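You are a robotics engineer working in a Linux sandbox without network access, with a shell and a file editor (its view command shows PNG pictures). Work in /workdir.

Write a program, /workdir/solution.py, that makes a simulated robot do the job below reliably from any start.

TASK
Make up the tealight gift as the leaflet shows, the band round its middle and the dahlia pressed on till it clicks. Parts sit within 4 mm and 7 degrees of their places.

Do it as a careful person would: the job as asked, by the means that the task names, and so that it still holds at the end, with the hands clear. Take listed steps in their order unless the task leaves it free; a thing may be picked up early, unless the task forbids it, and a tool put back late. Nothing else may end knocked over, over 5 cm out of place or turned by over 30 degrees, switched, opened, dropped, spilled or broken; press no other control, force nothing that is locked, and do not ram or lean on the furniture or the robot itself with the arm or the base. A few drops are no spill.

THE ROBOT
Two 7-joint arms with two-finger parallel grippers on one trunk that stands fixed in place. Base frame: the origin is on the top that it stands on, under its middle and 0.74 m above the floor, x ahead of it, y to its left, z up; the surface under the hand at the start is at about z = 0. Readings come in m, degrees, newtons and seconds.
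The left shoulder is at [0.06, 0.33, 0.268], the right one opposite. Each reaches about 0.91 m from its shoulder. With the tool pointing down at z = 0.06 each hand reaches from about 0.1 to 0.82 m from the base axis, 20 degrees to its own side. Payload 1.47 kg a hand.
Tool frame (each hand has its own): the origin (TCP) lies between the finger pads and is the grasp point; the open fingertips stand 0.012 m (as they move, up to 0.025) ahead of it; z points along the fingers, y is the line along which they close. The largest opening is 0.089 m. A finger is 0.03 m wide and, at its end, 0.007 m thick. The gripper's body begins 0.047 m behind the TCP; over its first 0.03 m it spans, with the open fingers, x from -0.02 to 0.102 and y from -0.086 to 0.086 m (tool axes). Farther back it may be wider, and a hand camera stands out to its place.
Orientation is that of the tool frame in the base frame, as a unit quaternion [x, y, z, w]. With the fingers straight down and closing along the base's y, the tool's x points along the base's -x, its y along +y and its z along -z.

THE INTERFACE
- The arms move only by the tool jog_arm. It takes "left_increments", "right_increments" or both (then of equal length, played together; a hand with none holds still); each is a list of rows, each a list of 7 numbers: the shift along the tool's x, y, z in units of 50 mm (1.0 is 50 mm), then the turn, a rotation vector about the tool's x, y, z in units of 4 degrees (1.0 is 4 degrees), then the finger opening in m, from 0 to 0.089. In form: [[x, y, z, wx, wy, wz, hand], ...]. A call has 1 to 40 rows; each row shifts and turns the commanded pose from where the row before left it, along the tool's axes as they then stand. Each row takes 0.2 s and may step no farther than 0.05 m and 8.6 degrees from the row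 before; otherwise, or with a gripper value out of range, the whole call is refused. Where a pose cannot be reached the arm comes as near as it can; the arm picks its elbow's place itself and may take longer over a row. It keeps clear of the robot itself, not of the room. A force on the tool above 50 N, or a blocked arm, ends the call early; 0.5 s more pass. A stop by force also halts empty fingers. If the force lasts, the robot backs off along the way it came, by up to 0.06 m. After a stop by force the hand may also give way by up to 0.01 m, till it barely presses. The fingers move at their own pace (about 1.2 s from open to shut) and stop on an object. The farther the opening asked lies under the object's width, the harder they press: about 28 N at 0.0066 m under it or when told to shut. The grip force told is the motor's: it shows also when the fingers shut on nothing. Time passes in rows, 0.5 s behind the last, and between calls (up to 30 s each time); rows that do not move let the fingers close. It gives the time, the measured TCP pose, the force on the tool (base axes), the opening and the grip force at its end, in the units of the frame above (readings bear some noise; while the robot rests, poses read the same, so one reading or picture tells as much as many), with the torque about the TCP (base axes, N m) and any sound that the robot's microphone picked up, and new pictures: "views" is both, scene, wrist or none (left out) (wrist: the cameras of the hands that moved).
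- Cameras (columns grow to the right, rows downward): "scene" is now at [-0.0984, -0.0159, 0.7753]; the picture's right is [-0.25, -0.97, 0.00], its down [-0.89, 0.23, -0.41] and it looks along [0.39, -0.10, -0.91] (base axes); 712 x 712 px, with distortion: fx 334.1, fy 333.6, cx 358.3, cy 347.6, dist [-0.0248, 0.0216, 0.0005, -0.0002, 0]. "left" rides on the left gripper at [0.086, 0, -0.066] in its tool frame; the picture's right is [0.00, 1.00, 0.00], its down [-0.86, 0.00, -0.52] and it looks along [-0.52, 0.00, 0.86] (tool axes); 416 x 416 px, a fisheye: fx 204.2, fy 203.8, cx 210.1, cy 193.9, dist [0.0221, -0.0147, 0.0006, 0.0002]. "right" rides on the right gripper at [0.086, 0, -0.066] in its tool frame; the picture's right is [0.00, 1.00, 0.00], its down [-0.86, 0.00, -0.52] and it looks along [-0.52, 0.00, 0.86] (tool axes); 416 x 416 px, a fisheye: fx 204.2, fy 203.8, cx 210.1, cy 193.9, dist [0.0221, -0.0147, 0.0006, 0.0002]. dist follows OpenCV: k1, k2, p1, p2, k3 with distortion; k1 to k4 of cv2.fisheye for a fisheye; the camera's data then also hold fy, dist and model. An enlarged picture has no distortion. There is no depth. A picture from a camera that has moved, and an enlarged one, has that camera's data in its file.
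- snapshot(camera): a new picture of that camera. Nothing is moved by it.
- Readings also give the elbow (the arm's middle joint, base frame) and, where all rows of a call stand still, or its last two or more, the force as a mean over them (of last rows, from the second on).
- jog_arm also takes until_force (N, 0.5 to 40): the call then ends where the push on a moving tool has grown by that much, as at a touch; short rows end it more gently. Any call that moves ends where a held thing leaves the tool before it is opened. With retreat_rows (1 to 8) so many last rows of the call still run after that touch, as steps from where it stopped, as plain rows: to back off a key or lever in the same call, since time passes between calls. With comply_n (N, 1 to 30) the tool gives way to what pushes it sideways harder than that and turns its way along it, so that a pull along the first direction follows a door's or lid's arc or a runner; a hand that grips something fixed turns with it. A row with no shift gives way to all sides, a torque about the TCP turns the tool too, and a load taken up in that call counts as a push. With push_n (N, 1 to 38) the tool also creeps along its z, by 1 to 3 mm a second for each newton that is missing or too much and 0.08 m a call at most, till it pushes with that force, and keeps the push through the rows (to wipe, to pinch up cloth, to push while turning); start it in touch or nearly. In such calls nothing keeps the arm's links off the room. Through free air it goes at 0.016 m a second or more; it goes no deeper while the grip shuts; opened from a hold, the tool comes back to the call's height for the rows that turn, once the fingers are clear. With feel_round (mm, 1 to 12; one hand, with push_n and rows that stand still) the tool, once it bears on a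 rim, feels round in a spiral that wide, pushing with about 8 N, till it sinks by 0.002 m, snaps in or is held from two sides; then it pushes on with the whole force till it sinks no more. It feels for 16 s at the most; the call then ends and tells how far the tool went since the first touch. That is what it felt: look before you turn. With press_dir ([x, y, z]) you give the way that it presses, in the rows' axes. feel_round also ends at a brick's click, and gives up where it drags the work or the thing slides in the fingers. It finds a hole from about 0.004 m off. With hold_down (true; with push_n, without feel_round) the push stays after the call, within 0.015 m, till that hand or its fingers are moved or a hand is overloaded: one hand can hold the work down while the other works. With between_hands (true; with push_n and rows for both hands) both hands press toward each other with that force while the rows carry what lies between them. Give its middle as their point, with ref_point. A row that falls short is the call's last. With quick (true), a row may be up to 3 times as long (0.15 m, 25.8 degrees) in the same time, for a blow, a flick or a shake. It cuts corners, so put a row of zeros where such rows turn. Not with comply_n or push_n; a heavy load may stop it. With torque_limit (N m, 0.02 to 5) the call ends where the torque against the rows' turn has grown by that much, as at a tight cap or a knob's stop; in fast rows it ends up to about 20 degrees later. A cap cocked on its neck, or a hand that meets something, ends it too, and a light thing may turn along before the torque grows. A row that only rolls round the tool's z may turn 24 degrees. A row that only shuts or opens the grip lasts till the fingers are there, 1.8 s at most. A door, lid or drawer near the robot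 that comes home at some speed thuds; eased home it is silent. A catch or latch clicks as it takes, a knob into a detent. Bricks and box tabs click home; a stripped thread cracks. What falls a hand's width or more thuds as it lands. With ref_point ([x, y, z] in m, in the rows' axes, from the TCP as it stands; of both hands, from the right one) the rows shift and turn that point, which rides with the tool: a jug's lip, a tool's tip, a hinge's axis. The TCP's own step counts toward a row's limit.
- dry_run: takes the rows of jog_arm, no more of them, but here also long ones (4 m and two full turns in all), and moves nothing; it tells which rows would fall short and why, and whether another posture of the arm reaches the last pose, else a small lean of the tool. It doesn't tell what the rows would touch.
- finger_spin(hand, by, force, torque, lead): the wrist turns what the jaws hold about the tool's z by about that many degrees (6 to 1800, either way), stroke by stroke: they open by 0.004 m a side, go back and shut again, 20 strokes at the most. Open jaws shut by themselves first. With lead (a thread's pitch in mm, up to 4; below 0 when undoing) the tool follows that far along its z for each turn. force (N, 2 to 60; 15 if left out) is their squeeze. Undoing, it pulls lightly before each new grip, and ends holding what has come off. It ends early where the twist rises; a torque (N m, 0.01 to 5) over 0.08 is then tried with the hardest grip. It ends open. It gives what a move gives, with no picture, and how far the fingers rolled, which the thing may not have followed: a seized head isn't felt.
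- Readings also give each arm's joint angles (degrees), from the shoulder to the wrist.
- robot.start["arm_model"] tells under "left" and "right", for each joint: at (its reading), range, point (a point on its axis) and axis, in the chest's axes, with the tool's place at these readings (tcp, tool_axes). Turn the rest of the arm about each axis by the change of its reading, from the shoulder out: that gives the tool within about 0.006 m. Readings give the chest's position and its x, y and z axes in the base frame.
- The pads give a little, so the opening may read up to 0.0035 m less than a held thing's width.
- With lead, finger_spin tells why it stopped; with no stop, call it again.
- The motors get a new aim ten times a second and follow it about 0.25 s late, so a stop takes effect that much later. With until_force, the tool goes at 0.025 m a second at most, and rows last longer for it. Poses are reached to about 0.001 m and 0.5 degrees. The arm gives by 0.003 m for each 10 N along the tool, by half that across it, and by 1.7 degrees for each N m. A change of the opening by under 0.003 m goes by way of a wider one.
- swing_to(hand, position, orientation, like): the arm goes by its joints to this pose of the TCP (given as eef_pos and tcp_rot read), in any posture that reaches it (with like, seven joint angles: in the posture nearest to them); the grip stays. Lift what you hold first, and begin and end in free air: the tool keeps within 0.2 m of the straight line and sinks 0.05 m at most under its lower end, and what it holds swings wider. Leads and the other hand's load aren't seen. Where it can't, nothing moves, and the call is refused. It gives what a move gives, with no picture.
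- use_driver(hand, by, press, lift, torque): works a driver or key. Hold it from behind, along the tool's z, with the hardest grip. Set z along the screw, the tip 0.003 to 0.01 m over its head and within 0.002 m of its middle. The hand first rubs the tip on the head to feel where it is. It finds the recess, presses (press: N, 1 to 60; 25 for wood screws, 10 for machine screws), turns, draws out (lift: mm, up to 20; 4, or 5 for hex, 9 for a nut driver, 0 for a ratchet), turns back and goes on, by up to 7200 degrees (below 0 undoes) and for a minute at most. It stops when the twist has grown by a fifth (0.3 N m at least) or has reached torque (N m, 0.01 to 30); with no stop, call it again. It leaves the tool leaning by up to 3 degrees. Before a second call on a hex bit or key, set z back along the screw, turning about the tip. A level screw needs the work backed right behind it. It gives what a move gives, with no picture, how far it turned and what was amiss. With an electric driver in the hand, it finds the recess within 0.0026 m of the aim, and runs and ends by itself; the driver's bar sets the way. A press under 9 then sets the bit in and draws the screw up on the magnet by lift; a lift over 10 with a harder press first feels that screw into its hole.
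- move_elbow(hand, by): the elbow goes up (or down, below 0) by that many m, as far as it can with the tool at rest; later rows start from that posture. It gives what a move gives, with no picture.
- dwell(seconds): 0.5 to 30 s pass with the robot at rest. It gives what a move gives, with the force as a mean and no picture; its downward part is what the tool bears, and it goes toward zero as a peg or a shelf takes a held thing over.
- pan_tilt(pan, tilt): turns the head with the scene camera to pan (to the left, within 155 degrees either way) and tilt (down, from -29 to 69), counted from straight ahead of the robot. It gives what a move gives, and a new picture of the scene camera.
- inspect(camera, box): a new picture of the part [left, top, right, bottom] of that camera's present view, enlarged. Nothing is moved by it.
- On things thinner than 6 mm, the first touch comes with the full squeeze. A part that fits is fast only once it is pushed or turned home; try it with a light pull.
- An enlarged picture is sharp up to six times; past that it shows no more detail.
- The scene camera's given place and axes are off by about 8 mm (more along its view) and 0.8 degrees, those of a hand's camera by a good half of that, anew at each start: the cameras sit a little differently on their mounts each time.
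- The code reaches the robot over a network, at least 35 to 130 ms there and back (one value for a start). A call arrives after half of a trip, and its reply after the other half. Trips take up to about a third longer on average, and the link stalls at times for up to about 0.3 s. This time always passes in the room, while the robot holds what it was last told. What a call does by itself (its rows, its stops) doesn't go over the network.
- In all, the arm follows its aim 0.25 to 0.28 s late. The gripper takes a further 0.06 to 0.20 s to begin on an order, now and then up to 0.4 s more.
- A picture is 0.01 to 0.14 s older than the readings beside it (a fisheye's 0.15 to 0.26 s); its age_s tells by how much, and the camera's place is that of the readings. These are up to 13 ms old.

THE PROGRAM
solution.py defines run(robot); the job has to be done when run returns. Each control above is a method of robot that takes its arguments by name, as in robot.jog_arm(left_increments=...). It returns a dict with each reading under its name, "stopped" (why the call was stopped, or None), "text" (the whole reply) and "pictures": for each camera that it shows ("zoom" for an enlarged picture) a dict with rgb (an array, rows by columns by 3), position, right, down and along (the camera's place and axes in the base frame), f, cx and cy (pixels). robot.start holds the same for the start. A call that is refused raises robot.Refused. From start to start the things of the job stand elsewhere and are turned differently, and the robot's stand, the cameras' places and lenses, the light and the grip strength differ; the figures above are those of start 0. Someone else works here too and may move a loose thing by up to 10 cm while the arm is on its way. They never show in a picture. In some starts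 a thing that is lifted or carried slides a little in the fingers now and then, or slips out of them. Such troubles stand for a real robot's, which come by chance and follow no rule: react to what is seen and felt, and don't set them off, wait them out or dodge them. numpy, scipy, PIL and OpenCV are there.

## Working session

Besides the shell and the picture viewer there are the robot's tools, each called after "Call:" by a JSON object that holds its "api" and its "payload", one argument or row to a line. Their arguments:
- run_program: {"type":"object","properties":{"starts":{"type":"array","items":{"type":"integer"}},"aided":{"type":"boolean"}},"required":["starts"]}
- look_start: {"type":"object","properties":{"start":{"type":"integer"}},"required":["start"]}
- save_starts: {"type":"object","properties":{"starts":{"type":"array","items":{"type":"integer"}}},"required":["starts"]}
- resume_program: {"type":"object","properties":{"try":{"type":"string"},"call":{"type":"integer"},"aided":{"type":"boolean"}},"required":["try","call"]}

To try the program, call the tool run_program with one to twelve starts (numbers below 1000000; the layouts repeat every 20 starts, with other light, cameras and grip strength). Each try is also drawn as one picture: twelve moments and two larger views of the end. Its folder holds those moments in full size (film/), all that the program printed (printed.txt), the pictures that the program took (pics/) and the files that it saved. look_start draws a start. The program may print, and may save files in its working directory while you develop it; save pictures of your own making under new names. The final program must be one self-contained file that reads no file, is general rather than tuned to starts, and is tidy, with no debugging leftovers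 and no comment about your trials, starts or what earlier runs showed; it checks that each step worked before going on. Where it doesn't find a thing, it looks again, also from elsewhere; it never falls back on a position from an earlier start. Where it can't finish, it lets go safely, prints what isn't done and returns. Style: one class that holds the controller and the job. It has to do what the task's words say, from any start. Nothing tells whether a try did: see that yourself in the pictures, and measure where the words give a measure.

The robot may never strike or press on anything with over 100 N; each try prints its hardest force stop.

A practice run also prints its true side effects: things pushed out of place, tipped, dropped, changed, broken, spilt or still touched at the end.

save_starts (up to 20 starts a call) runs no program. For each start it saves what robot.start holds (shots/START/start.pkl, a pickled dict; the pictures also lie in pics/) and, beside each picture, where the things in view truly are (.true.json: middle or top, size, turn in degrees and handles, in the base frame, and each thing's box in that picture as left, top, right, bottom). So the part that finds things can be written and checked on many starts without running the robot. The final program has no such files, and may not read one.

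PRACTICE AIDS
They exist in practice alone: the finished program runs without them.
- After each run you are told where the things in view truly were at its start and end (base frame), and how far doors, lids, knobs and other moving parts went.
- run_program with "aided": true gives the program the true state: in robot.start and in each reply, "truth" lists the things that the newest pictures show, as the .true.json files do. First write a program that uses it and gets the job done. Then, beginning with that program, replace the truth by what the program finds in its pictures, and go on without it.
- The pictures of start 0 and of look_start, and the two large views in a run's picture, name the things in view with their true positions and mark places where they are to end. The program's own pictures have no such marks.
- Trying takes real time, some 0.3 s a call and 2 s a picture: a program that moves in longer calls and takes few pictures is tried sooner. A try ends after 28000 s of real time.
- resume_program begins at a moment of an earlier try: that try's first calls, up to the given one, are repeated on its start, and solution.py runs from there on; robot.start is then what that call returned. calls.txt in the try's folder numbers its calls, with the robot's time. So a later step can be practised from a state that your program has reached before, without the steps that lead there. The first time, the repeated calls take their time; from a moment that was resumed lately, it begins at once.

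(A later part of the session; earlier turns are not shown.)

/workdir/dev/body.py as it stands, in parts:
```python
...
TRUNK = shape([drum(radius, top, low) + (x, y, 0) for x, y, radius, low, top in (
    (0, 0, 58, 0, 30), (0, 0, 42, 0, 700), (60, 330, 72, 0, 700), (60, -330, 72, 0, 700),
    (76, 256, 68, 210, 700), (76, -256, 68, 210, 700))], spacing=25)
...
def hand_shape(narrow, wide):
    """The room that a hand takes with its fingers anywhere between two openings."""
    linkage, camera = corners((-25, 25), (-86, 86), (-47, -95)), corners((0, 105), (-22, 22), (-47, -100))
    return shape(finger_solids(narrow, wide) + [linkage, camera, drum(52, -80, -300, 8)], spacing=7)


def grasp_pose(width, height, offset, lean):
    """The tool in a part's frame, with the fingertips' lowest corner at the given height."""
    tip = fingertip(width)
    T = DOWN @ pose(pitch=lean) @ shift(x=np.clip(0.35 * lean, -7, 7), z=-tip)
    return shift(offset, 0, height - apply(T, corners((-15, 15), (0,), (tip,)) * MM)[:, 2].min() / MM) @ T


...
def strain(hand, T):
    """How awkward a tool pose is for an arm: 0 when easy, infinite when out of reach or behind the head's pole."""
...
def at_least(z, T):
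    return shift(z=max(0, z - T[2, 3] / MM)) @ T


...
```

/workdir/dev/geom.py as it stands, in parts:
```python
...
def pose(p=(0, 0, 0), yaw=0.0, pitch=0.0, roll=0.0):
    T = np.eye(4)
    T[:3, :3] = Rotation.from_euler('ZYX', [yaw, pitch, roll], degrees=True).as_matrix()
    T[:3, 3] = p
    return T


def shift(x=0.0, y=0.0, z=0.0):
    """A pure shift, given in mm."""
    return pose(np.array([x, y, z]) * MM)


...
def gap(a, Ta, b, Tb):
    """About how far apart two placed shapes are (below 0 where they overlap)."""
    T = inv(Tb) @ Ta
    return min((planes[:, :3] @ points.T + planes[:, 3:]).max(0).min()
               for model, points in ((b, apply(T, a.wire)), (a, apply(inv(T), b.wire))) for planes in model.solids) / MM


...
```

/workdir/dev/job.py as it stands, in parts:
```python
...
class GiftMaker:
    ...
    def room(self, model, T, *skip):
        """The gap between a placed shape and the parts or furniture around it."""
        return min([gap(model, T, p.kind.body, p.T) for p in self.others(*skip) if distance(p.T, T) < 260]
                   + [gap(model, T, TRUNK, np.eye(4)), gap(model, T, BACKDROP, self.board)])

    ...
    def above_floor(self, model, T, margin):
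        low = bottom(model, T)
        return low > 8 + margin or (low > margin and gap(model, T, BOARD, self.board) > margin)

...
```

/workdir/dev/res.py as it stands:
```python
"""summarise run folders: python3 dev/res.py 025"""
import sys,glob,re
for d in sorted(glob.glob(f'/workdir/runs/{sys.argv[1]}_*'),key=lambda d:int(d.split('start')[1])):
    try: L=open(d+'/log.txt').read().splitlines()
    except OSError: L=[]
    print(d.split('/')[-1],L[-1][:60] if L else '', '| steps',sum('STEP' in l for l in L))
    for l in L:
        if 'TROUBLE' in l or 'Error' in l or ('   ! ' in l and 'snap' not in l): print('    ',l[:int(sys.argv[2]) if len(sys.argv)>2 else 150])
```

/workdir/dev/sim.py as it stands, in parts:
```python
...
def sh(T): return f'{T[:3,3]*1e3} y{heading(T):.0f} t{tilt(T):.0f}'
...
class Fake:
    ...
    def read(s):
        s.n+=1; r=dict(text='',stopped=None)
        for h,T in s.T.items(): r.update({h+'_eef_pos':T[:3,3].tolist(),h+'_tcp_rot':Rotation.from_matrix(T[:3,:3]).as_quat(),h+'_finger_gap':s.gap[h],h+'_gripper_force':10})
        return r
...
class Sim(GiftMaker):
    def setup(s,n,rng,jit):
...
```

Call:
{"api": "run_program", "payload": {
  "starts": [40,42,43,45,47,48,49,50,51,52,53,54]
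}}

```text
start 40: the program ran to its end; ended at 526 s after 423 calls; force stops 0; side effects: none; picture: runs/037_start40/film.png
truly, at the start (base frame, m): slim card tray middle [0.215, -0.205, 0.018], turned -20.0 degrees; peach tealight middle [0.214, 0.212, 0.017], turned 100.0 degrees; ivory tealight middle [0.374, 0.253, 0.017], turned 179.0 degrees; ivory tealight middle [0.212, 0.042, 0.017], turned -32.0 degrees; peach tealight middle [0.456, 0.17, 0.017], turned 54.0 degrees; slim flowered lid middle [0.477, -0.251, 0.016], turned 97.0 degrees; ribbon band middle [0.342, -0.306, 0.023], turned 168.0 degrees; paper dahlia middle [0.282, -0.378, 0.016], turned 177.0 degrees; leaflet middle [0.634, -0.1, 0.133], turned -90.0 degrees; black project board middle [0.361, -0.1, 0.004], turned -90.0 degrees
truly, at the end (base frame, m): slim card tray middle [0.329, 0.005, 0.02], turned -90.0 degrees; peach tealight middle [0.331, -0.055, 0.02], turned 101.0 degrees; ivory tealight middle [0.329, -0.015, 0.02], turned 179.0 degrees; ivory tealight middle [0.331, 0.025, 0.02], turned -33.0 degrees; peach tealight middle [0.33, 0.065, 0.02], turned 54.0 degrees; slim flowered lid middle [0.329, 0.005, 0.023], turned 90.0 degrees; ribbon band middle [0.329, 0.007, 0.023], turned 90.0 degrees; paper dahlia middle [0.329, 0.007, 0.042], turned -179.0 degrees
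The gift is made up.

start 42: the program ran to its end; ended at 526 s after 378 calls; force stops 0; side effects: none; picture: runs/037_start42/film.png
truly, at the start (base frame, m): slim card tray middle [0.193, -0.016, 0.018], turned -59.0 degrees; peach tealight middle [0.454, 0.141, 0.017], turned 72.0 degrees; ivory tealight middle [0.458, 0.065, 0.017], turned 171.0 degrees; ivory tealight middle [0.399, -0.154, 0.017], turned 165.0 degrees; peach tealight middle [0.244, 0.169, 0.017], turned -100.0 degrees; slim flowered lid middle [0.42, -0.332, 0.016], turned -46.0 degrees; ribbon band middle [0.303, -0.225, 0.023], turned -147.0 degrees; paper dahlia middle [0.224, -0.272, 0.016], turned 132.0 degrees; black project board middle [0.355, -0.086, 0.004], turned -90.0 degrees; leaflet middle [0.634, -0.1, 0.133], turned -90.0 degrees
truly, at the end (base frame, m): slim card tray middle [0.329, 0.001, 0.02], turned -90.0 degrees; peach tealight middle [0.329, -0.059, 0.02], turned 72.0 degrees; ivory tealight middle [0.329, 0.022, 0.02], turned 170.0 degrees; ivory tealight middle [0.328, -0.02, 0.02], turned 165.0 degrees; peach tealight middle [0.328, 0.061, 0.02], turned -100.0 degrees; slim flowered lid middle [0.329, 0.001, 0.023], turned -90.0 degrees; ribbon band middle [0.329, 0.0, 0.023], turned -88.0 degrees; paper dahlia middle [0.329, 0.0, 0.042], turned 120.0 degrees
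The gift is made up.

start 43: the program ran to its end; ended at 475 s after 338 calls; force stops 0; side effects: none; picture: runs/037_start43/film.png
truly, at the start (base frame, m): slim card tray middle [0.19, -0.157, 0.018], turned 6.0 degrees; peach tealight middle [0.435, -0.138, 0.017], turned -99.0 degrees; ivory tealight middle [0.277, 0.253, 0.017], turned -29.0 degrees; ivory tealight middle [0.32, -0.196, 0.017], turned 94.0 degrees; peach tealight middle [0.202, 0.031, 0.017], turned -78.0 degrees; slim flowered lid middle [0.412, -0.01, 0.016], turned 95.0 degrees; ribbon band middle [0.325, -0.112, 0.023], turned -163.0 degrees; paper dahlia middle [0.27, -0.331, 0.016], turned -127.0 degrees; leaflet middle [0.585, -0.087, 0.133], turned -91.0 degrees; black project board middle [0.304, -0.064, 0.004], turned -89.0 degrees
truly, at the end (base frame, m): slim card tray middle [0.3, 0.042, 0.02], turned 91.0 degrees; peach tealight middle [0.301, -0.017, 0.02], turned -99.0 degrees; ivory tealight middle [0.3, 0.063, 0.02], turned -28.0 degrees; ivory tealight middle [0.3, 0.025, 0.02], turned 95.0 degrees; peach tealight middle [0.299, 0.103, 0.02], turned -77.0 degrees; slim flowered lid middle [0.3, 0.042, 0.023], turned 91.0 degrees; ribbon band middle [0.299, 0.043, 0.023], turned -89.0 degrees; paper dahlia middle [0.299, 0.043, 0.042], turned -119.0 degrees
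The gift is made up.

start 45: the program ran to its end; ended at 442 s after 355 calls; force stops 0; side effects: none; picture: runs/037_start45/film.png
truly, at the start (base frame, m): slim card tray middle [0.192, 0.189, 0.018], turned -93.0 degrees; peach tealight middle [0.197, 0.006, 0.017], turned 107.0 degrees; ivory tealight middle [0.309, 0.35, 0.017], turned 14.0 degrees; ivory tealight middle [0.322, -0.079, 0.017], turned 65.0 degrees; peach tealight middle [0.307, 0.192, 0.017], turned -8.0 degrees; slim flowered lid middle [0.429, 0.114, 0.016], turned 128.0 degrees; ribbon band middle [0.468, -0.057, 0.023], turned -85.0 degrees; paper dahlia middle [0.221, -0.204, 0.016], turned 21.0 degrees; black project board middle [0.346, 0.064, 0.004], turned -89.0 degrees; leaflet middle [0.632, 0.058, 0.133], turned -90.0 degrees
truly, at the end (base frame, m): slim card tray middle [0.311, 0.063, 0.02], turned -89.0 degrees; peach tealight middle [0.313, 0.003, 0.02], turned 108.0 degrees; ivory tealight middle [0.312, 0.083, 0.02], turned 15.0 degrees; ivory tealight middle [0.312, 0.044, 0.02], turned 66.0 degrees; peach tealight middle [0.311, 0.124, 0.02], turned -7.0 degrees; slim flowered lid middle [0.312, 0.063, 0.023], turned 91.0 degrees; ribbon band middle [0.311, 0.062, 0.023], turned -89.0 degrees; paper dahlia middle [0.311, 0.062, 0.042], turned 31.0 degrees
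The gift is made up.

start 47: the program ran to its end; ended at 525 s after 412 calls; force stops 0; side effects: none; picture: runs/037_start47/film.png
truly, at the start (base frame, m): slim card tray middle [0.462, -0.113, 0.018], turned 86.0 degrees; peach tealight middle [0.22, -0.044, 0.017], turned -120.0 degrees; ivory tealight middle [0.202, 0.215, 0.017], turned -11.0 degrees; ivory tealight middle [0.428, 0.241, 0.017], turned -103.0 degrees; peach tealight middle [0.284, 0.069, 0.017], turned 161.0 degrees; slim flowered lid middle [0.438, 0.075, 0.016], turned 70.0 degrees; ribbon band middle [0.375, -0.289, 0.023], turned 22.0 degrees; paper dahlia middle [0.35, -0.139, 0.016], turned -84.0 degrees; black project board middle [0.342, -0.067, 0.004], turned -93.0 degrees; leaflet middle [0.634, -0.1, 0.133], turned -90.0 degrees
truly, at the end (base frame, m): slim card tray middle [0.314, -0.001, 0.02], turned 87.0 degrees; peach tealight middle [0.311, -0.061, 0.02], turned -123.0 degrees; ivory tealight middle [0.313, -0.02, 0.02], turned -14.0 degrees; ivory tealight middle [0.314, 0.019, 0.02], turned -106.0 degrees; peach tealight middle [0.317, 0.059, 0.02], turned 156.0 degrees; slim flowered lid middle [0.313, -0.001, 0.023], turned 87.0 degrees; ribbon band middle [0.314, -0.002, 0.023], turned 87.0 degrees; paper dahlia middle [0.314, -0.002, 0.042], turned -93.0 degrees
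Trouble with the tray: the tray is not where it was.
The gift is made up.

start 48: the program ran to its end; ended at 281 s after 186 calls; force stops 0; side effects: none; picture: runs/037_start48/film.png
truly, at the start (base frame, m): slim card tray middle [0.406, -0.077, 0.018], turned 95.0 degrees; peach tealight middle [0.218, 0.142, 0.017], turned 82.0 degrees; ivory tealight middle [0.206, 0.338, 0.017], turned 6.0 degrees; ivory tealight middle [0.198, 0.051, 0.016], turned 94.0 degrees; peach tealight middle [0.195, 0.268, 0.015], turned -156.0 degrees; slim flowered lid middle [0.431, 0.279, 0.016], turned 89.0 degrees; ribbon band middle [0.446, -0.222, 0.023], turned 102.0 degrees; paper dahlia middle [0.266, -0.085, 0.016], turned -110.0 degrees; leaflet middle [0.634, 0.05, 0.133], turned -90.0 degrees; black project board middle [0.361, 0.05, 0.004], turned -90.0 degrees
truly, at the end (base frame, m): slim card tray middle [0.37, 0.002, 0.018], turned 90.0 degrees; peach tealight middle [0.37, -0.059, 0.019], turned 82.0 degrees; ivory tealight middle [0.206, 0.338, 0.017], turned 6.0 degrees; ivory tealight middle [0.198, 0.051, 0.016], turned 94.0 degrees; peach tealight middle [0.195, 0.268, 0.015], turned -156.0 degrees; slim flowered lid middle [0.431, 0.279, 0.016], turned 89.0 degrees; ribbon band middle [0.446, -0.222, 0.023], turned 102.0 degrees; paper dahlia middle [0.266, -0.085, 0.016], turned -110.0 degrees
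Trouble with the peach tealights: the peach can't be moved from where it lies.
Trouble with the peach tealights: the peach can't be reached.
Trouble with the peach tealights: the peach can't be reached.
Trouble with the peach tealights: the peach can't be reached.
Trouble with the peach tealights: the peach can't be reached.
Trouble with the peach tealights: the peach can't be reached.
Trouble with the peach tealights: the peach can't be reached.
Trouble with the peach tealights: the peach can't be reached.
Trouble with the peach tealights: the peach can't be reached.
Trouble with the peach tealights: the peach can't be reached.
Trouble with the peach tealights: the peach can't be reached.
Trouble with the peach tealights: the peach can't be reached.
Trouble with the peach tealights: the peach can't be reached.
Trouble with the peach tealights: the peach can't be reached.
Trouble with the peach tealights: the peach can't be reached.
Not done: the peach tealights, and whatever follows it on the leaflet.

start 49: the program ran to its end; ended at 511 s after 411 calls; force stops 0; side effects: none; picture: runs/037_start49/film.png
truly, at the start (base frame, m): slim card tray middle [0.426, 0.051, 0.018], turned 13.0 degrees; peach tealight middle [0.367, 0.171, 0.017], turned -58.0 degrees; ivory tealight middle [0.439, 0.133, 0.017], turned 56.0 degrees; ivory tealight middle [0.44, 0.241, 0.017], turned 25.0 degrees; peach tealight middle [0.419, -0.048, 0.017], turned -28.0 degrees; slim flowered lid middle [0.191, -0.139, 0.016], turned -117.0 degrees; ribbon band middle [0.461, -0.131, 0.023], turned 178.0 degrees; paper dahlia middle [0.302, -0.188, 0.016], turned 102.0 degrees; leaflet middle [0.634, 0.0, 0.133], turned -90.0 degrees; black project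 board middle [0.359, -0.031, 0.004], turned -90.0 degrees
truly, at the end (base frame, m): slim card tray middle [0.328, -0.001, 0.02], turned 90.0 degrees; peach tealight middle [0.328, 0.059, 0.02], turned -58.0 degrees; ivory tealight middle [0.328, 0.018, 0.02], turned 56.0 degrees; ivory tealight middle [0.328, -0.024, 0.02], turned 31.0 degrees; peach tealight middle [0.328, -0.062, 0.02], turned -29.0 degrees; slim flowered lid middle [0.328, -0.001, 0.023], turned -90.0 degrees; ribbon band middle [0.329, -0.001, 0.023], turned 90.0 degrees; paper dahlia middle [0.329, -0.001, 0.042], turned 90.0 degrees
Trouble with the tray: the tray is not where it was.
Trouble with the band: the band slipped out of the fingers.
The gift is made up.

start 50: the program ran to its end; ended at 517 s after 384 calls; force stops 0; side effects: none; picture: runs/037_start50/film.png
truly, at the start (base frame, m): slim card tray middle [0.449, 0.066, 0.018], turned -91.0 degrees; peach tealight middle [0.293, 0.244, 0.017], turned -79.0 degrees; ivory tealight middle [0.142, 0.161, 0.014], turned -171.0 degrees; ivory tealight middle [0.205, 0.055, 0.017], turned -1.0 degrees; peach tealight middle [0.379, 0.102, 0.017], turned -32.0 degrees; slim flowered lid middle [0.219, -0.189, 0.016], turned -176.0 degrees; ribbon band middle [0.434, -0.168, 0.023], turned -71.0 degrees; paper dahlia middle [0.228, -0.331, 0.016], turned 125.0 degrees; leaflet middle [0.584, -0.05, 0.133], turned -90.0 degrees; black project board middle [0.311, -0.05, 0.004], turned -90.0 degrees
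truly, at the end (base frame, m): slim card tray middle [0.331, -0.041, 0.02], turned -92.0 degrees; peach tealight middle [0.329, -0.101, 0.02], turned -81.0 degrees; ivory tealight middle [0.329, -0.059, 0.02], turned 170.0 degrees; ivory tealight middle [0.331, -0.021, 0.02], turned -3.0 degrees; peach tealight middle [0.333, 0.021, 0.02], turned -34.0 degrees; slim flowered lid middle [0.331, -0.041, 0.023], turned -93.0 degrees; ribbon band middle [0.331, -0.039, 0.023], turned -90.0 degrees; paper dahlia middle [0.331, -0.039, 0.042], turned 120.0 degrees
The gift is made up.

start 51: the program ran to its end; ended at 569 s after 446 calls; force stops 0; side effects: none; picture: runs/037_start51/film.png
truly, at the start (base frame, m): slim card tray middle [0.204, 0.055, 0.018], turned 89.0 degrees; peach tealight middle [0.361, 0.138, 0.017], turned -81.0 degrees; ivory tealight middle [0.372, 0.202, 0.017], turned -116.0 degrees; ivory tealight middle [0.318, 0.3, 0.017], turned 133.0 degrees; peach tealight middle [0.196, 0.307, 0.017], turned 101.0 degrees; slim flowered lid middle [0.117, 0.02, 0.014], turned 101.0 degrees; ribbon band middle [0.237, -0.192, 0.023], turned 99.0 degrees; paper dahlia middle [0.4, -0.169, 0.016], turned -42.0 degrees; leaflet middle [0.584, -0.063, 0.133], turned -91.0 degrees; black project board middle [0.291, -0.034, 0.004], turned -91.0 degrees
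truly, at the end (base frame, m): slim card tray middle [0.332, 0.002, 0.02], turned 86.0 degrees; peach tealight middle [0.334, 0.061, 0.02], turned -84.0 degrees; ivory tealight middle [0.334, 0.021, 0.02], turned -120.0 degrees; ivory tealight middle [0.332, -0.019, 0.02], turned 129.0 degrees; peach tealight middle [0.328, -0.058, 0.02], turned 172.0 degrees; slim flowered lid middle [0.333, 0.001, 0.023], turned 86.0 degrees; ribbon band middle [0.333, 0.003, 0.023], turned 89.0 degrees; paper dahlia middle [0.333, 0.003, 0.042], turned -29.0 degrees
The gift is made up.

start 52: the program ran to its end; ended at 572 s after 417 calls; force stops 0; side effects: none; picture: runs/037_start52/film.png
truly, at the start (base frame, m): slim card tray middle [0.212, -0.148, 0.018], turned 16.0 degrees; peach tealight middle [0.208, 0.059, 0.017], turned 105.0 degrees; ivory tealight middle [0.446, 0.062, 0.017], turned -93.0 degrees; ivory tealight middle [0.308, -0.019, 0.017], turned -22.0 degrees; peach tealight middle [0.293, 0.044, 0.017], turned 85.0 degrees; slim flowered lid middle [0.452, -0.353, 0.016], turned 89.0 degrees; ribbon band middle [0.223, -0.046, 0.023], turned -26.0 degrees; paper dahlia middle [0.359, -0.197, 0.016], turned -83.0 degrees; leaflet middle [0.634, -0.1, 0.133], turned -90.0 degrees; black project board middle [0.35, -0.101, 0.004], turned -89.0 degrees
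truly, at the end (base frame, m): slim card tray middle [0.37, 0.12, 0.02], turned 91.0 degrees; peach tealight middle [0.371, 0.06, 0.02], turned 106.0 degrees; ivory tealight middle [0.37, 0.139, 0.02], turned -92.0 degrees; ivory tealight middle [0.37, 0.098, 0.02], turned -22.0 degrees; peach tealight middle [0.37, 0.18, 0.02], turned 85.0 degrees; slim flowered lid middle [0.37, 0.12, 0.023], turned 91.0 degrees; ribbon band middle [0.37, 0.121, 0.023], turned -88.0 degrees; paper dahlia middle [0.37, 0.121, 0.042], turned -88.0 degrees
Trouble with the band: the fingers missed the band.
The gift is made up.

start 53: the program ran to its end; ended at 590 s after 435 calls; force stops 0; side effects: none; picture: runs/037_start53/film.png
truly, at the start (base frame, m): slim card tray middle [0.291, 0.148, 0.018], turned 143.0 degrees; peach tealight middle [0.357, -0.144, 0.017], turned -2.0 degrees; ivory tealight middle [0.357, 0.295, 0.017], turned 107.0 degrees; ivory tealight middle [0.436, -0.056, 0.017], turned 81.0 degrees; peach tealight middle [0.463, 0.197, 0.017], turned -68.0 degrees; slim flowered lid middle [0.197, -0.142, 0.016], turned 92.0 degrees; ribbon band middle [0.423, -0.304, 0.023], turned -145.0 degrees; paper dahlia middle [0.392, -0.213, 0.016], turned -105.0 degrees; leaflet middle [0.634, -0.05, 0.133], turned -90.0 degrees; black project board middle [0.359, -0.028, 0.004], turned -90.0 degrees
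truly, at the end (base frame, m): slim card tray middle [0.328, 0.002, 0.02], turned 90.0 degrees; peach tealight middle [0.328, -0.059, 0.02], turned -2.0 degrees; ivory tealight middle [0.327, -0.021, 0.02], turned 103.0 degrees; ivory tealight middle [0.328, 0.02, 0.02], turned 81.0 degrees; peach tealight middle [0.327, 0.062, 0.02], turned -79.0 degrees; slim flowered lid middle [0.328, 0.001, 0.023], turned 90.0 degrees; ribbon band middle [0.327, 0.003, 0.023], turned -90.0 degrees; paper dahlia middle [0.327, 0.003, 0.042], turned -120.0 degrees
Trouble with the peach tealights: the peach slipped out of the fingers.
Trouble with the peach tealights: the peach slipped out of the fingers.
Trouble with the ivory tealights: the fingers missed the ivory.
The gift is made up.

start 54: the program ran to its end; ended at 434 s after 336 calls; force stops 0; side effects: none; picture: runs/037_start54/film.png
truly, at the start (base frame, m): slim card tray middle [0.306, -0.173, 0.018], turned -114.0 degrees; peach tealight middle [0.345, 0.051, 0.017], turned -85.0 degrees; ivory tealight middle [0.368, 0.263, 0.017], turned 33.0 degrees; ivory tealight middle [0.233, -0.027, 0.017], turned 172.0 degrees; peach tealight middle [0.318, 0.199, 0.017], turned -157.0 degrees; slim flowered lid middle [0.438, -0.123, 0.016], turned -94.0 degrees; ribbon band middle [0.438, -0.347, 0.023], turned 94.0 degrees; paper dahlia middle [0.311, -0.352, 0.016], turned 120.0 degrees; leaflet middle [0.624, -0.114, 0.133], turned -89.0 degrees; black project board middle [0.346, -0.078, 0.004], turned -90.0 degrees
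truly, at the end (base frame, m): slim card tray middle [0.329, -0.098, 0.02], turned -90.0 degrees; peach tealight middle [0.329, -0.157, 0.02], turned -85.0 degrees; ivory tealight middle [0.329, -0.08, 0.02], turned 33.0 degrees; ivory tealight middle [0.329, -0.119, 0.02], turned 172.0 degrees; peach tealight middle [0.329, -0.039, 0.02], turned -157.0 degrees; slim flowered lid middle [0.33, -0.098, 0.023], turned -90.0 degrees; ribbon band middle [0.329, -0.098, 0.023], turned 90.0 degrees; paper dahlia middle [0.329, -0.098, 0.042], turned 120.0 degrees
The gift is made up.
```

```bash
cd /workdir; python3 dev/res.py 037 150 | grep -v "can't be reached"; sed -n 1,75p runs/037_start48/log.txt | cut -c1-170
```

```text
037_start40 [421 523s] STEP None | steps 19
037_start42 [376 522s] STEP None | steps 19
037_start43 [336 471s] STEP None | steps 19
037_start45 [353 438s] STEP None | steps 18
037_start47 [410 520s] STEP None | steps 21
     [101 137s] TROUBLE in locate the tray is not where it was
     [113 145s] TROUBLE in set_aside the peach can't be moved from where it lies
037_start49 [409 507s] STEP None | steps 23
     [78 104s] TROUBLE in locate the tray is not where it was
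     [281 337s]    ! jog_arm ['stopped in row 19 (left hand): the held thing left the tool; the commanded pose is now the measured one'] 0.6 [array([ 22,  
     [282 342s] TROUBLE in order the band slipped out of the fingers
037_start50 [382 513s] STEP None | steps 19
037_start51 [444 564s] STEP None | steps 21
037_start52 [415 568s] STEP None | steps 22
     [274 370s] TROUBLE in grasp the fingers missed the band
037_start53 [433 586s] STEP None | steps 22
     [89 124s]    ! jog_arm ['stopped in row 7 (left hand): the held thing left the tool; the commanded pose is now the measured one'] 0.7 [array([ 23,   4
     [90 128s] TROUBLE in order the peach slipped out of the fingers
     [109 152s]    ! jog_arm ['stopped in row 3 (right hand): the held thing left the tool; the commanded pose is now the measured one'] 1.9 [array([-22, -
     [110 155s] TROUBLE in order the peach slipped out of the fingers
     [226 285s] TROUBLE in grasp the fingers missed the ivory
037_start54 [334 431s] STEP None | steps 18
[0 0s] STEP finding the board
[6 6s] board [361.3  39.7  11. ] y0.5 t1.3 0.86
[22 32s] mount 5 [-1.4 -2.3 -2.  -0.3 -0.  -0.1] [0.19, 0.15, 0.05, 0.14, 0.09]
[42 60s] mount 5 [-5.4 -2.1 -2.4  0.4 -0.2  0.3] [0.08, 0.11, 0.2, 0.09, 0.28]
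[46 66s] board [361.5  50.1   8. ] y0.1 t0.0 0.77
[46 66s] STEP finding the parts
[50 66s]   found lid [430. 278.   8.] y90.0 t0.0 0.54
[50 66s]   found tray [410. -76.   8.] y96.0 t0.0 0.75
[50 66s]   found dahlia [270. -86.   8.] y0.0 t0.0 0.67
[50 66s]   found band [ 450. -222.    8.] y102.0 t0.0 0.93
[50 66s]   found peach [194. 268.   8.] y0.0 t0.0 0.84
[50 66s]   found peach [220. 142.   8.] y0.0 t0.0 0.83
[50 66s]   found ivory [198.  50.   8.] y0.0 t0.0 0.85
[50 66s]   found ivory [394. -20.   8.] y0.0 t0.0 0.33
[50 66s] missing ['ivory'] 2.7s
[51 66s]   found ivory [206. 338.   8.] y0.0 t0.0 0.87
[51 66s] missing [] 0.1s
[51 66s] STEP the tray
[51 66s] bench [370.   0.   8.] y90.1 t0.0
[51 66s] STEP the tray
[51 66s]  plan tray 2 0.2s r c15 o64 lean0 off-0 j7 -60 -> [370.   0.   8.] y-89.9 t0.0
[58 78s]   pose tray 2 [405.9 -77.1   8. ] y95.2 t0.0 1.0 moved 4.2
[58 78s]  plan tray 2 0.1s r c3 o64 lean0 off-0 j7 -59 -> [370.   0.   8.] y-89.9 t0.0
[59 78s]   look tray [0.1 0.1 0. ] 0.99
[63 85s]  held tray gap 44.5 9.4N
[67 91s]  lowered True [-1.8 -0.   0.  -0.1  0.3 -0.3] z33.8
[69 94s] STEP the tray
[69 94s]  plan tray 2 0.1s r c0 o64 lean0 off-0 j7 -43 -> [370.   0.   8.] y-89.9 t0.0
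[75 99s]   pose tray 2 [370.2   2.2   8. ] y-90.3 t0.0 0.92 moved 0.6
[75 99s] STEP the peach tealights
[75 99s]  plan peach 2 0.1s r c14 o56 lean0 off-0 j7 -19 -> [369.9 -57.8  10. ] y-90.3 t0.0
[82 108s]   pose peach 2 [218.2 141.9   8. ] y0.0 t0.0 0.96 moved 1.8
[82 108s]  plan peach 2 0.1s r c8 o56 lean0 off-0 j7 -19 -> [369.9 -57.8  10. ] y-90.3 t0.0
[83 108s]   look peach [-0.  -0.2 -0. ] 0.99
[86 115s]  held peach gap 37.9 15.2N
[90 120s]   grip peach [ 0.1 -0.  -0.1  0.  -0.8 -0. ] 0.93
[91 120s]   look tray [0.8 0.  0.1] 0.88
[101 131s]  lowered True [ 0.6  0.1 -0.  -0.   0.2  0. ] z46.0
[105 135s]   look tray [-0.4 -0.2 -0.1] 1.0
[105 135s]   look peach [-0.2 -0.1  0. ] 0.79
[105 135s] STEP the peach tealights
[105 135s]  plan peach 2 0.4s NONE
[105 135s]  plan peach 0 0.5s r c31 o56 lean10 off-1 j7 77
[113 145s]   pose peach 2 [199.4 267.9   7.3] y-0.1 t23.4 0.87 moved 5.4
[113 145s]  plan peach 64 2.6s NONE
[113 145s]  plan peach 64 2.9s NONE
[113 145s]  plan peach 64 2.8s NONE
[113 145s]  plan peach 64 2.9s NONE
[113 145s] TROUBLE in set_aside the peach can't be moved from where it lies
[119 162s]   found lid [430. 278.   8.] y88.0 t0.0 0.54
[119 162s]   found tray [370.   2.   8.] y90.0 t0.0 0.7
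[119 162s]   found dahlia [270. -86.   8.] y0.0 t0.0 0.67
[119 162s]   found band [ 450. -222.    8.] y102.0 t0.0 0.93
[119 162s]   found peach [194. 268.   8.] y0.0 t0.0 0.84
[119 162s]   found ivory [198.  50.   8.] y0.0 t0.0 0.85
[119 162s]   found ivory [366.  56.   8.] y0.0 t0.0 0.28
[119 162s] missing ['ivory'] 2.2s
[121 167s]   found ivory [206. 338.   8.] y0.0 t0.0 0.88
[121 167s] missing [] 0.1s
[121 167s] STEP the peach tealights
[121 167s]  plan peach 2 0.0s NONE
[121 167s]  plan peach 0 2.2s NONE
[121 167s]  plan peach 0 2.0s NONE
[121 167s] TROUBLE in fetch the peach can't be reached
[125 167s]   found lid [430. 278.   8.] y90.0 t0.0 0.53
[125 167s]   found tray [370.   2.   8.] y90.0 t0.0 0.7
[125 167s]   found dahlia [270. -86.   8.] y0.0 t0.0 0.67
[125 167s]   found band [ 450. -222.    8.] y102.0 t0.0 0.93
[125 167s]   found peach [194. 268.   8.] y0.0 t0.0 0.84
[125 167s]   found ivory [198.  50.   8.] y0.0 t0.0 0.85
[125 167s]   found ivory [364.  56.   8.] y0.0 t0.0 0.28
[125 167s] missing ['ivory'] 2.4s
[126 167s]   found ivory [206. 338.   8.] y0.0 t0.0 0.87
[126 167s] missing [] 0.1s
[126 167s] STEP the peach tealights
```

```bash
cd /workdir; python3 - <<'EOF'
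import json,glob
L={(t['name'],tuple(t['centre'])):t for g in glob.glob('/workdir/shots/8/pics/*.true.json') for t in json.load(open(g))['things']}
for t in L.values(): print(t['name'],t['centre'],t['tilt'],t.get('foot_top_z'))
EOF
cat dev/t_log.py; python3 dev/t_log.py 037_start48 113; grep -h "  pose" runs/0{2,3}*/log.txt | awk '{for(i=1;i<=NF;i++) if($i ~ /^t[0-9]/ && $i!="t0.0") print}' | cut -c1-110 | sort -k4,4 | head -50
```

```text
slim card tray [0.406, -0.077, 0.018] 0 [0.008, 0.028]
peach tealight [0.218, 0.142, 0.017] 0 [0.008, 0.025]
ivory tealight [0.206, 0.338, 0.017] 0 [0.008, 0.025]
ivory tealight [0.198, 0.051, 0.016] 28 [-0.001, 0.033]
peach tealight [0.195, 0.268, 0.015] 23 [-0.003, 0.032]
slim flowered lid [0.431, 0.279, 0.016] 0 [0.008, 0.025]
ribbon band [0.446, -0.222, 0.023] 0 [0.008, 0.038]
paper dahlia [0.266, -0.085, 0.016] 0 [0.008, 0.024]
leaflet [0.634, 0.05, 0.133] 0 [0.0, 0.265]
black project board [0.361, 0.05, 0.004] 0 [0.0, 0.008]
exec(open('/workdir/dev/lib.py').read())
run=glob.glob(f"/workdir/runs/*{sys.argv[1]}")[-1] if "_" in sys.argv[1] else glob.glob(f"/workdir/runs/{int(sys.argv[1]):03d}_*")[0]
L=pickle.load(open(run+'/log.pkl','rb'))
def unpack(v): return SimpleNamespace(**{**vars(v),'rgb':cv2.imdecode(v.rgb,1).astype(np.float32)})
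if __name__=='__main__':
    ns=[int(a) for a in sys.argv[2:]]
    ims=[]
    for l in L:
        if l['n'] in ns:
            for v in l['views']:
                v=unpack(v); m=BOARD if l['model']=='board' else KINDS[l['model']].outline
                ims.append(draw(v,m,l['T'])); print(len(ims),l['n'],l['tag'],l['model'],sh(l['T']),round(l['q'],2))
    c=min(3,len(ims)) if len(ims)!=4 else 2
    montage(ims,c,1400//c if c>1 else 900)
1 113 pose peach [199.41 267.88   7.33] [ -0.16 -23.41   0.06] 0.87
2 113 pose peach [199.41 267.88   7.33] [ -0.16 -23.41   0.06] 0.87
[349 453s]   pose band 3 [316.8 157.2  27.4] y-179.2 t10.7 0.22 moved 8.6
[339 472s]   pose box 2 [ 370.2 -119.7    9.5] y90.3 t0.3 0.83 moved 0.4
[355 453s]   pose box 2 [329.3   2.6  10.4] y88.1 t0.3 0.75 moved 4.8
[369 458s]   pose box 2 [326.5 -97.    9.6] y90.8 t0.1 0.88 moved 0.4
[378 483s]   pose box 2 [328.5   2.8  10.1] y87.4 t0.2 0.77 moved 4.1
[401 516s]   pose box 2 [329.    2.8  10.2] y87.3 t0.2 0.75 moved 4.4
[401 525s]   pose box 2 [328.6  -0.2  10.1] y90.2 t0.1 0.83 moved 0.9
[410 537s]   pose box 2 [327.7   0.9  10. ] y-89.8 t0.3 0.83 moved 1.7
[428 552s]   pose box 2 [328.8   2.8  10.1] y87.1 t0.3 0.76 moved 4.2
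[444 547s]   pose box 2 [ 356.4 -118.3    9.4] y-89.1 t0.1 0.87 moved 0.6
[450 601s]   pose box 2 [300.2 -60.    9.6] y-90.3 t0.4 0.8 moved 0.4
[457 593s]   pose box 2 [421.3   1.   10.3] y89.6 t0.3 0.73 moved 4.5
[484 628s]   pose box 2 [421.4   0.9  10. ] y89.5 t0.4 0.76 moved 4.6
[580 760s]   pose box 2 [327.6   0.3   9.7] y89.7 t0.2 0.83 moved 1.2
[803 972s]   pose box 3 [326.6 260.9   7.9] y90.3 t0.2 0.7 moved 15.1
[329 444s]   pose dahlia 2 [ 192.6 -201.3    4.4] y20.8 t26.1 0.7 moved 2.7
[211 248s]   pose lid 2 [ 192.  -138.8    6.5] y62.6 t6.8 0.79 moved 7.2
[215 259s]   pose lid 2 [118.3  20.1   5.3] y100.6 t8.6 0.65 moved 4.1
[220 274s]   pose lid 2 [ 200.  -142.4    7.6] y92.1 t17.1 0.78 moved 4.4
[223 265s]   pose lid 2 [ 191.5 -138.9    6.7] y62.6 t6.2 0.82 moved 1.2
[242 298s]   pose lid 2 [ 200.1 -142.2    7.4] y92.2 t17.6 0.78 moved 2.2
[245 302s]   pose lid 2 [297.7 -59.   12.6] y90.1 t0.2 0.74 moved 3.8
[268 341s]   pose lid 2 [ 199.7 -142.3    7.1] y92.0 t16.9 0.67 moved 4.3
[293 345s]   pose lid 2 [328.6 -81.   12.3] y89.8 t0.3 0.88 moved 0.4
[113 145s]   pose peach 2 [199.4 267.9   7.3] y-0.1 t23.4 0.87 moved 5.4
[117 150s]   pose peach 2 [198.7 268.    6.1] y-0.2 t22.9 0.89 moved 5.1
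[138 185s]   pose peach 2 [200.6  -8.3   6.6] y-0.1 t24.4 0.88 moved 4.6
[168 211s]   pose peach 2 [200.5  -8.5   6.2] y-0.3 t24.8 0.83 moved 4.5
[171 214s]   pose peach 2 [145.9 160.9   5.9] y-0.2 t19.6 0.91 moved 4.0
[184 235s]   pose peach 2 [145.8 161.2   5.3] y-0.2 t19.9 0.81 moved 2.0
[100 131s]   pose tray 2 [300.4   0.3   9.7] y-90.8 t1.1 0.85 moved 0.0
[1070 1551s]   pose tray 2 [430.7 126.2  10.2] y-90.8 t0.6 0.84 moved 0.6
[1402 2079s]   pose tray 3 [431.8 125.6   9.9] y-91.1 t1.6 0.52 moved 4.5
[212 277s]   pose tray 3 [ 387.4 -173.8   10.2] y-91.0 t0.1 0.6 moved 1.1
[317 412s]   pose tray 2 [428.8 126.3  10.3] y-91.2 t1.1 0.7 moved 2.2
[364 481s]   pose tray 2 [430.4 125.9  10.4] y-91.1 t1.2 0.71 moved 0.6
[432 578s]   pose tray 2 [300.1  -0.6  10.1] y-90.6 t1.3 0.67 moved 0.6
[484 652s]   pose tray 3 [ 386.5 -173.8   10.4] y-91.0 t1.0 0.6 moved 0.2
[545 742s]   pose tray 2 [430.8 124.9  10.2] y-91.2 t1.2 0.73 moved 0.8
[57 80s]   pose tray 2 [ 215.  -204.9   10.6] y160.3 t1.4 0.51 moved 3.2
[60 85s]   pose tray 3 [ 214.7 -205.9    6.5] y160.7 t4.4 0.47 moved 3.3
[60 86s]   pose tray 3 [ 214.3 -206.3    6.2] y160.9 t5.6 0.45 moved 3.7
[60 86s]   pose tray 3 [193.1 -15.1  11.9] y121.5 t6.1 0.45 moved 4.9
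[604 861s]   pose tray 2 [431.3 125.5  10.1] y-91.4 t1.0 0.71 moved 0.5
[666 974s]   pose tray 2 [299.5  -0.3  10.1] y89.5 t1.1 0.68 moved 0.7
[702 1025s]   pose tray 2 [342.7  46.1  17.1] y-94.5 t21.4 0.72 moved 5.3
[762 1106s]   pose tray 2 [365.2  87.8   9.9] y70.8 t1.0 0.76 moved 2.8
[81 111s]   pose tray 2 [329.2   0.8   9.4] y90.4 t1.3 0.66 moved 0.4
[833 1199s]   pose tray 2 [302.2  -0.9  11.2] y-90.8 t0.6 0.53 moved 0.7
[836 1203s]   pose tray 3 [302.2  -1.   10.4] y-90.8 t0.6 0.42 moved 0.6
```

```bash
cd /workdir; cat > /tmp/t48.py <<'EOF'
import sys
src=open('/workdir/dev/sim.py').read().split('import io,contextlib')[0]
exec(src)
G=Sim(Fake()); G.setup(8,np.random.default_rng(0),0); t=time.time()
for p in G.parts: p.T=G.true[id(p)][0]
P=[p for p in G.parts if p.name=='peach' and p.T[1,3]>0.2][0]
print(sh(P.T))
P.T=pose((0.1994,0.2679,0.0073),pitch=-23.4)
from collections import Counter
for hand in G.hands:
  for lean in (0,10,-10,20,-20,35,50,-35):
    row=[]
    for turn in range(0,360,15):
        best=None
        for h in (4,7,11.5):
            T=P.T@pose(yaw=turn)@grasp_pose(37.6,h,0,lean)
            m=hand_shape(38,47)
            why='S' if strain(hand,T)==np.inf else 's' if strain(hand,at_least(160,T))==np.inf else 'F' if not G.above_floor(m,T,0.7) else 'T' if gap(m,T,TRUNK,np.eye(4))<0.7 else 't' if gap(m,shift(z=60)@T,TRUNK,np.eye(4))<0.7 else 'N' if G.room(m,T,P)<0.7 else '.'
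            if best is None or why=='.' or best=='F': best=why if best!='.' else best
        row.append(best)
    print(hand.name[0],f'{lean:4}',''.join(row))
EOF
python3 /tmp/t48.py
```

```text
[195.  268.    6.1] y-156 t19
l    0 SSSSSSSSSSSSSSSSSSSSSSSS
l   10 SSSSSSSSSSSSSSSSSSSSSSSS
l  -10 SSSSSSSSSSSSSSSSSSSSSSSS
l   20 SSSSSSSSSSSSSSSSSSSSSSSS
l  -20 SSSSSSSSSSSSSSSSSSSSSSSS
l   35 SSSSSSSSSSSSSSSSSSSTTSSS
l   50 tttSSSSSSSSSSssTTTtttSSS
l  -35 SSSSSSSt.SSSSSSSSSSSSSSS
r    0 TTSSSSSSSSSTTTSSSSSSSSST
r   10 TTTTTSSSSSSSSSSSSSTTTTTT
r  -10 SSSSSSTTTTTTTTTTTTSSSSSS
r   20 TTTTTSSSSSSSSSSSSSTTTTTT
r  -20 SSSSSSTTTTTTTTTTTTSSSSSS
r   35 TTsSSSSSSSSSSSSSSSTTTTTT
r   50 tsSSSSSSSSSSSSSSSStttttt
r  -35 SSSSSStt......sSSSSSSSSS
```

View /workdir/runs/037_start48/film.png

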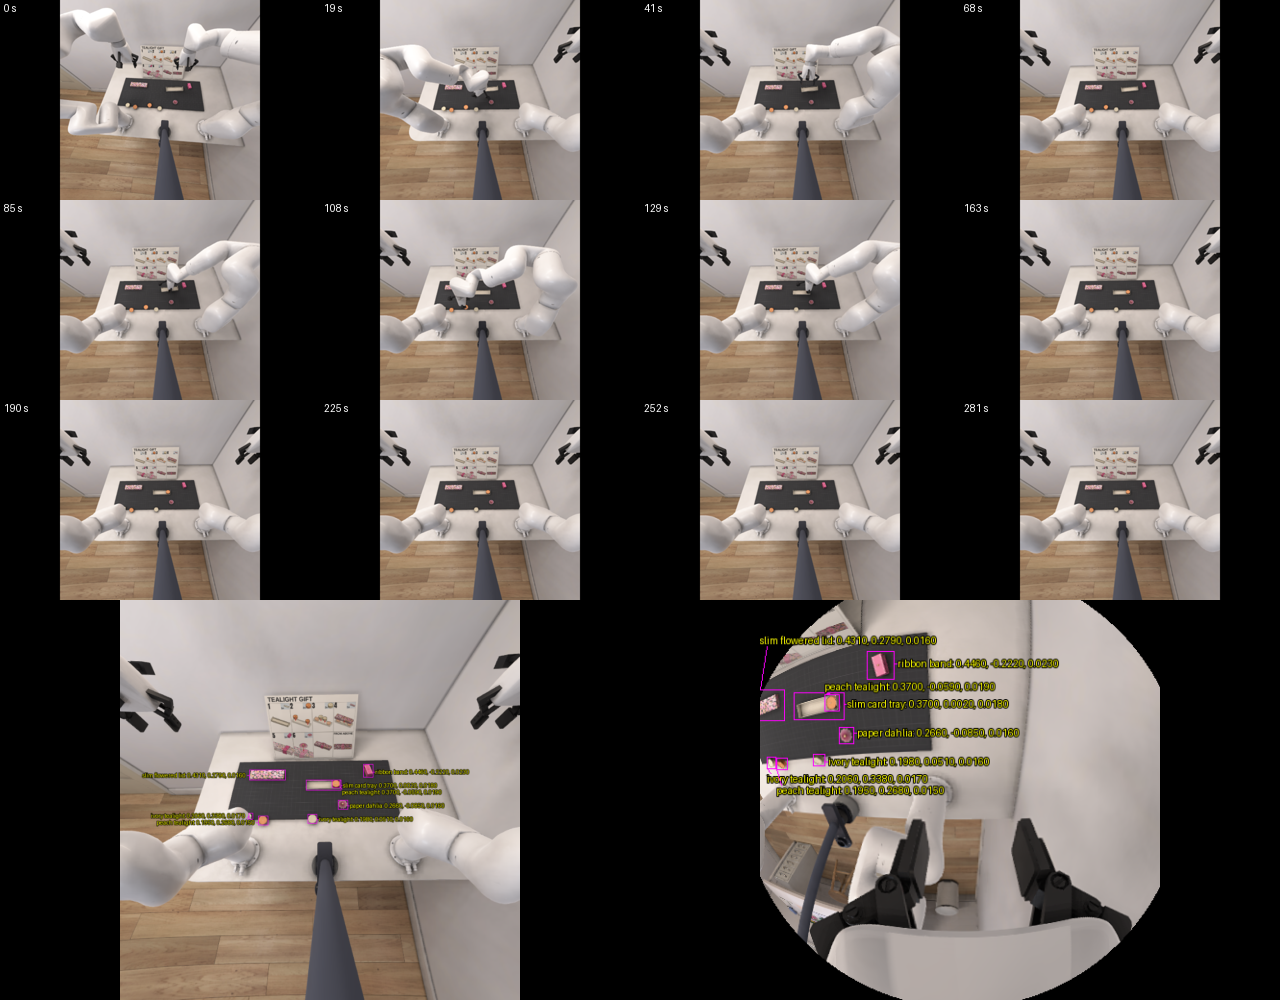

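```bash
cd /workdir; grep -n -B7 -A14 "TROUBLE in grasp" runs/037_start52/log.txt | cut -c1-130; grep -n -B5 -A12 "TROUBLE in grasp" runs/037_start53/log.txt | cut -c1-130; awk '$1>=268 && $1<=276' runs/037_start52/trace.txt | cut -c1-150; awk '$1>=221 && $1<=228' runs/037_start53/trace.txt | cut -c1-150
```

```text
103-[252 335s]   pose box 2 [369.3 119.9   8. ] y91.3 t0.0 0.97 moved 0.0
104-[252 335s]  plan box 0 0.0s r c72 o68 lean16 off-72 j7 139
105-[257 345s]   look box [0.7 0.2 0. ] 0.9
106-[262 353s]  held box gap 50.0 16.7N
107-[263 356s]  plan band 0 0.0s l c32 o73 lean16 off-4 j7 86
108-[267 361s]   look band [ 5.8  2.2 -0.3] 0.49
109-[268 361s]   look box [ 0.8 -0.4 -0.2] 0.94
110:[274 370s] TROUBLE in grasp the fingers missed the band
111-[284 382s]   found box [370. 242.   8.] y92.0 t0.0 0.56
112-[284 382s]   found dahlia [ 362. -198.    8.] y0.0 t0.0 0.62
113-[284 382s]   found band [448. 344.   8.] y94.0 t0.0 0.89
114-[284 382s] missing [] 1.7s
115-[284 382s] STEP the band
116-[284 382s]  plan band 2 0.1s l c31 o73 lean0 off-0 j7 -88 -> [364.8 355.2  -0. ] y91.3 t0.0
117-[291 393s]   pose band 2 [449.9 347.6   0. ] y-89.6 t0.0 1.0 moved 4.1
118-[291 393s]  plan band 64 0.3s l c37 o64 lean0 off-0 j7 -92 -> [266.4  78.    8. ] y91.3 t0.0
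119-[294 396s]   look band [ 0.3 -0.  -0. ] 1.0
120-[297 402s]  held band gap 54.4 13.5N
121-[301 410s]  lowered True [-0.4 -0.2 -0.   0.1 -0.2  0.5] z36.6
122-[303 413s] STEP the band
123-[303 413s]  plan band 2 0.1s l c24 o73 lean0 off-0 j7 -38 -> [364.8 355.2  -0. ] y91.3 t0.0
124-[309 419s]   pose band 2 [266.4  78.4   8. ] y91.6 t0.0 0.87 moved 0.4
98-[208 264s] STEP the ivory tealights
99-[208 264s]  plan ivory 2 0.1s l c18 o56 lean0 off-0 j7 -83 -> [328.1 -22.1  10. ] y90.2 t0.0
100-[215 272s]   pose peach 2 [356.9 295.4   8. ] y0.0 t0.0 1.0 moved 3.4
101-[215 272s]  plan ivory 2 0.1s l c10 o56 lean0 off-0 j7 -83 -> [328.1 -22.1  10. ] y90.2 t0.0
102-[218 275s]   look peach [-0.4  0.   0. ] 1.0
103:[226 285s] TROUBLE in grasp the fingers missed the ivory
104-[232 289s]   found lid [ 200. -138.    8.] y92.0 t0.0 0.61
105-[232 289s]   found tray [330.  -2.   8.] y90.0 t0.0 0.58
106-[232 289s]   found dahlia [ 394. -214.    8.] y0.0 t0.0 0.6
107-[232 289s]   found band [ 426. -304.    8.] y34.0 t0.0 0.92
108-[232 289s]   found ivory [262. 300.   8.] y0.0 t0.0 0.81
109-[232 289s] missing [] 2.1s
110-[232 289s] STEP the ivory tealights
111-[232 289s]  plan ivory 2 0.1s r c55 o56 lean0 off-0 j7 -18 -> [328.1 -22.1  10. ] y-89.8 t0.0
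112-[238 300s]   pose peach 2 [259.3 299.9   8. ] y-180.0 t0.0 1.0 moved 2.7
113-[238 300s]  plan ivory 2 0.1s r c32 o56 lean0 off-0 j7 -18 -> [328.1 -22.1  10. ] y-89.8 t0.0
114-[241 304s]   look peach [-0.1 -0.2 -0. ] 1.0
115-[246 311s]  held ivory gap 37.8 13.6N
269 jog_arm l 4 [367.7 353.8  56.6] [-89.1 -16.    0.4] F [0.4, 0.8, 0.4] g 72.7 0.0 [ -2  -8 -10 159  26  35  57] 
270 jog_arm l 1 [366.6 353.9  55.3] [-89.3 -16.   -0. ] F [0.4, 0.1, -0.5] g 72.7 0.0 [ -2  -8 -10 158  26  35  57] 
271 jog_arm l 5 [366.6 354.3  31.3] [-89.3 -16.    0.1] F [-1.1, 0.0, -0.6] g 72.7 0.1 [  0  -2 -10 158  31  30  52] 
272 jog_arm l 1 [366.5 354.3  31.3] [-89.3 -16.    0.1] F [-0.2, -0.1, 0.7] g 50.1 0.0 [  0  -2 -10 158  31  30  52] 
273 jog_arm l 1 [366.5 354.3  31.3] [-89.3 -16.    0.1] F [-0.5, -0.4, 0.4] g 72.8 0.1 [  0  -2 -10 158  31  30  52] 
274 jog_arm l 4 [367.  353.7  91.1] [-89.3 -15.9   0.1] F [-0.4, -1.2, 0.4] g 72.8 0.1 [ -4 -15  -9 158  20  42  63] 
275 jog_arm r 1 [369.2 171.1  40.4] [ 91.3 -16.1  -0.2] F [-0.3, -0.1, -0.5] g 60.4 0.1 [ 48  31   9 113  12  23 134] 
276 jog_arm r 4 [368.8 172.   99.8] [ 91.5 -15.7  -0.4] F [0.0, 0.2, 0.0] g 60.4 0.0 [ 49  24   8 112  11  31 136] 
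221 jog_arm l 5 [356.1 295.2  42.8] [90.  -0.2  0. ] F [-0.9, 1.1, -0.2] g 55.8 0.1 [ -1  -9   8 164   3  26 -85] 
222 jog_arm l 1 [356.  295.2  42.7] [90.   0.3  0. ] F [-0.8, 0.1, -0.4] g 55.8 0.1 [  0  -9   8 164   4  25 -86] 
223 jog_arm l 1 [356.9 295.5  43.7] [90.   0.3  0. ] F [-0.2, 0.9, 0.0] g 55.8 0.1 [ -1  -9   8 164   4  26 -86] 
224 jog_arm l 1 [356.8 295.5  43.6] [90.   0.2  0. ] F [-0.2, -0.6, -0.3] g 32.3 0.0 [ -1  -9   8 164   3  26 -86] 
225 jog_arm l 1 [356.8 295.5  43.5] [90.   0.2  0. ] F [0.3, -0.8, -1.2] g 55.6 0.0 [ -1  -9   8 164   3  26 -86] 
226 jog_arm l 5 [357.  294.6 103.2] [90.   0.2  0. ] F [0.3, 0.2, 0.5] g 55.6 0.0 [  0 -22   7 161   4  41 -86] 
227 jog_arm l 2 [358.4 294.2 159.5] [90.2  0.2  0. ] F [0.3, 0.0, -0.3] g 55.6 0.0 [ -1 -29   8 156   5  53 -87] 
228 swing_to l 0 [299.5 430.1 449.9] [-179.9    0.5    0. ] F [0.1, 0.0, -0.3] g 55.6 0.1 [-22 -36   0 112   0 104 -22] 
```

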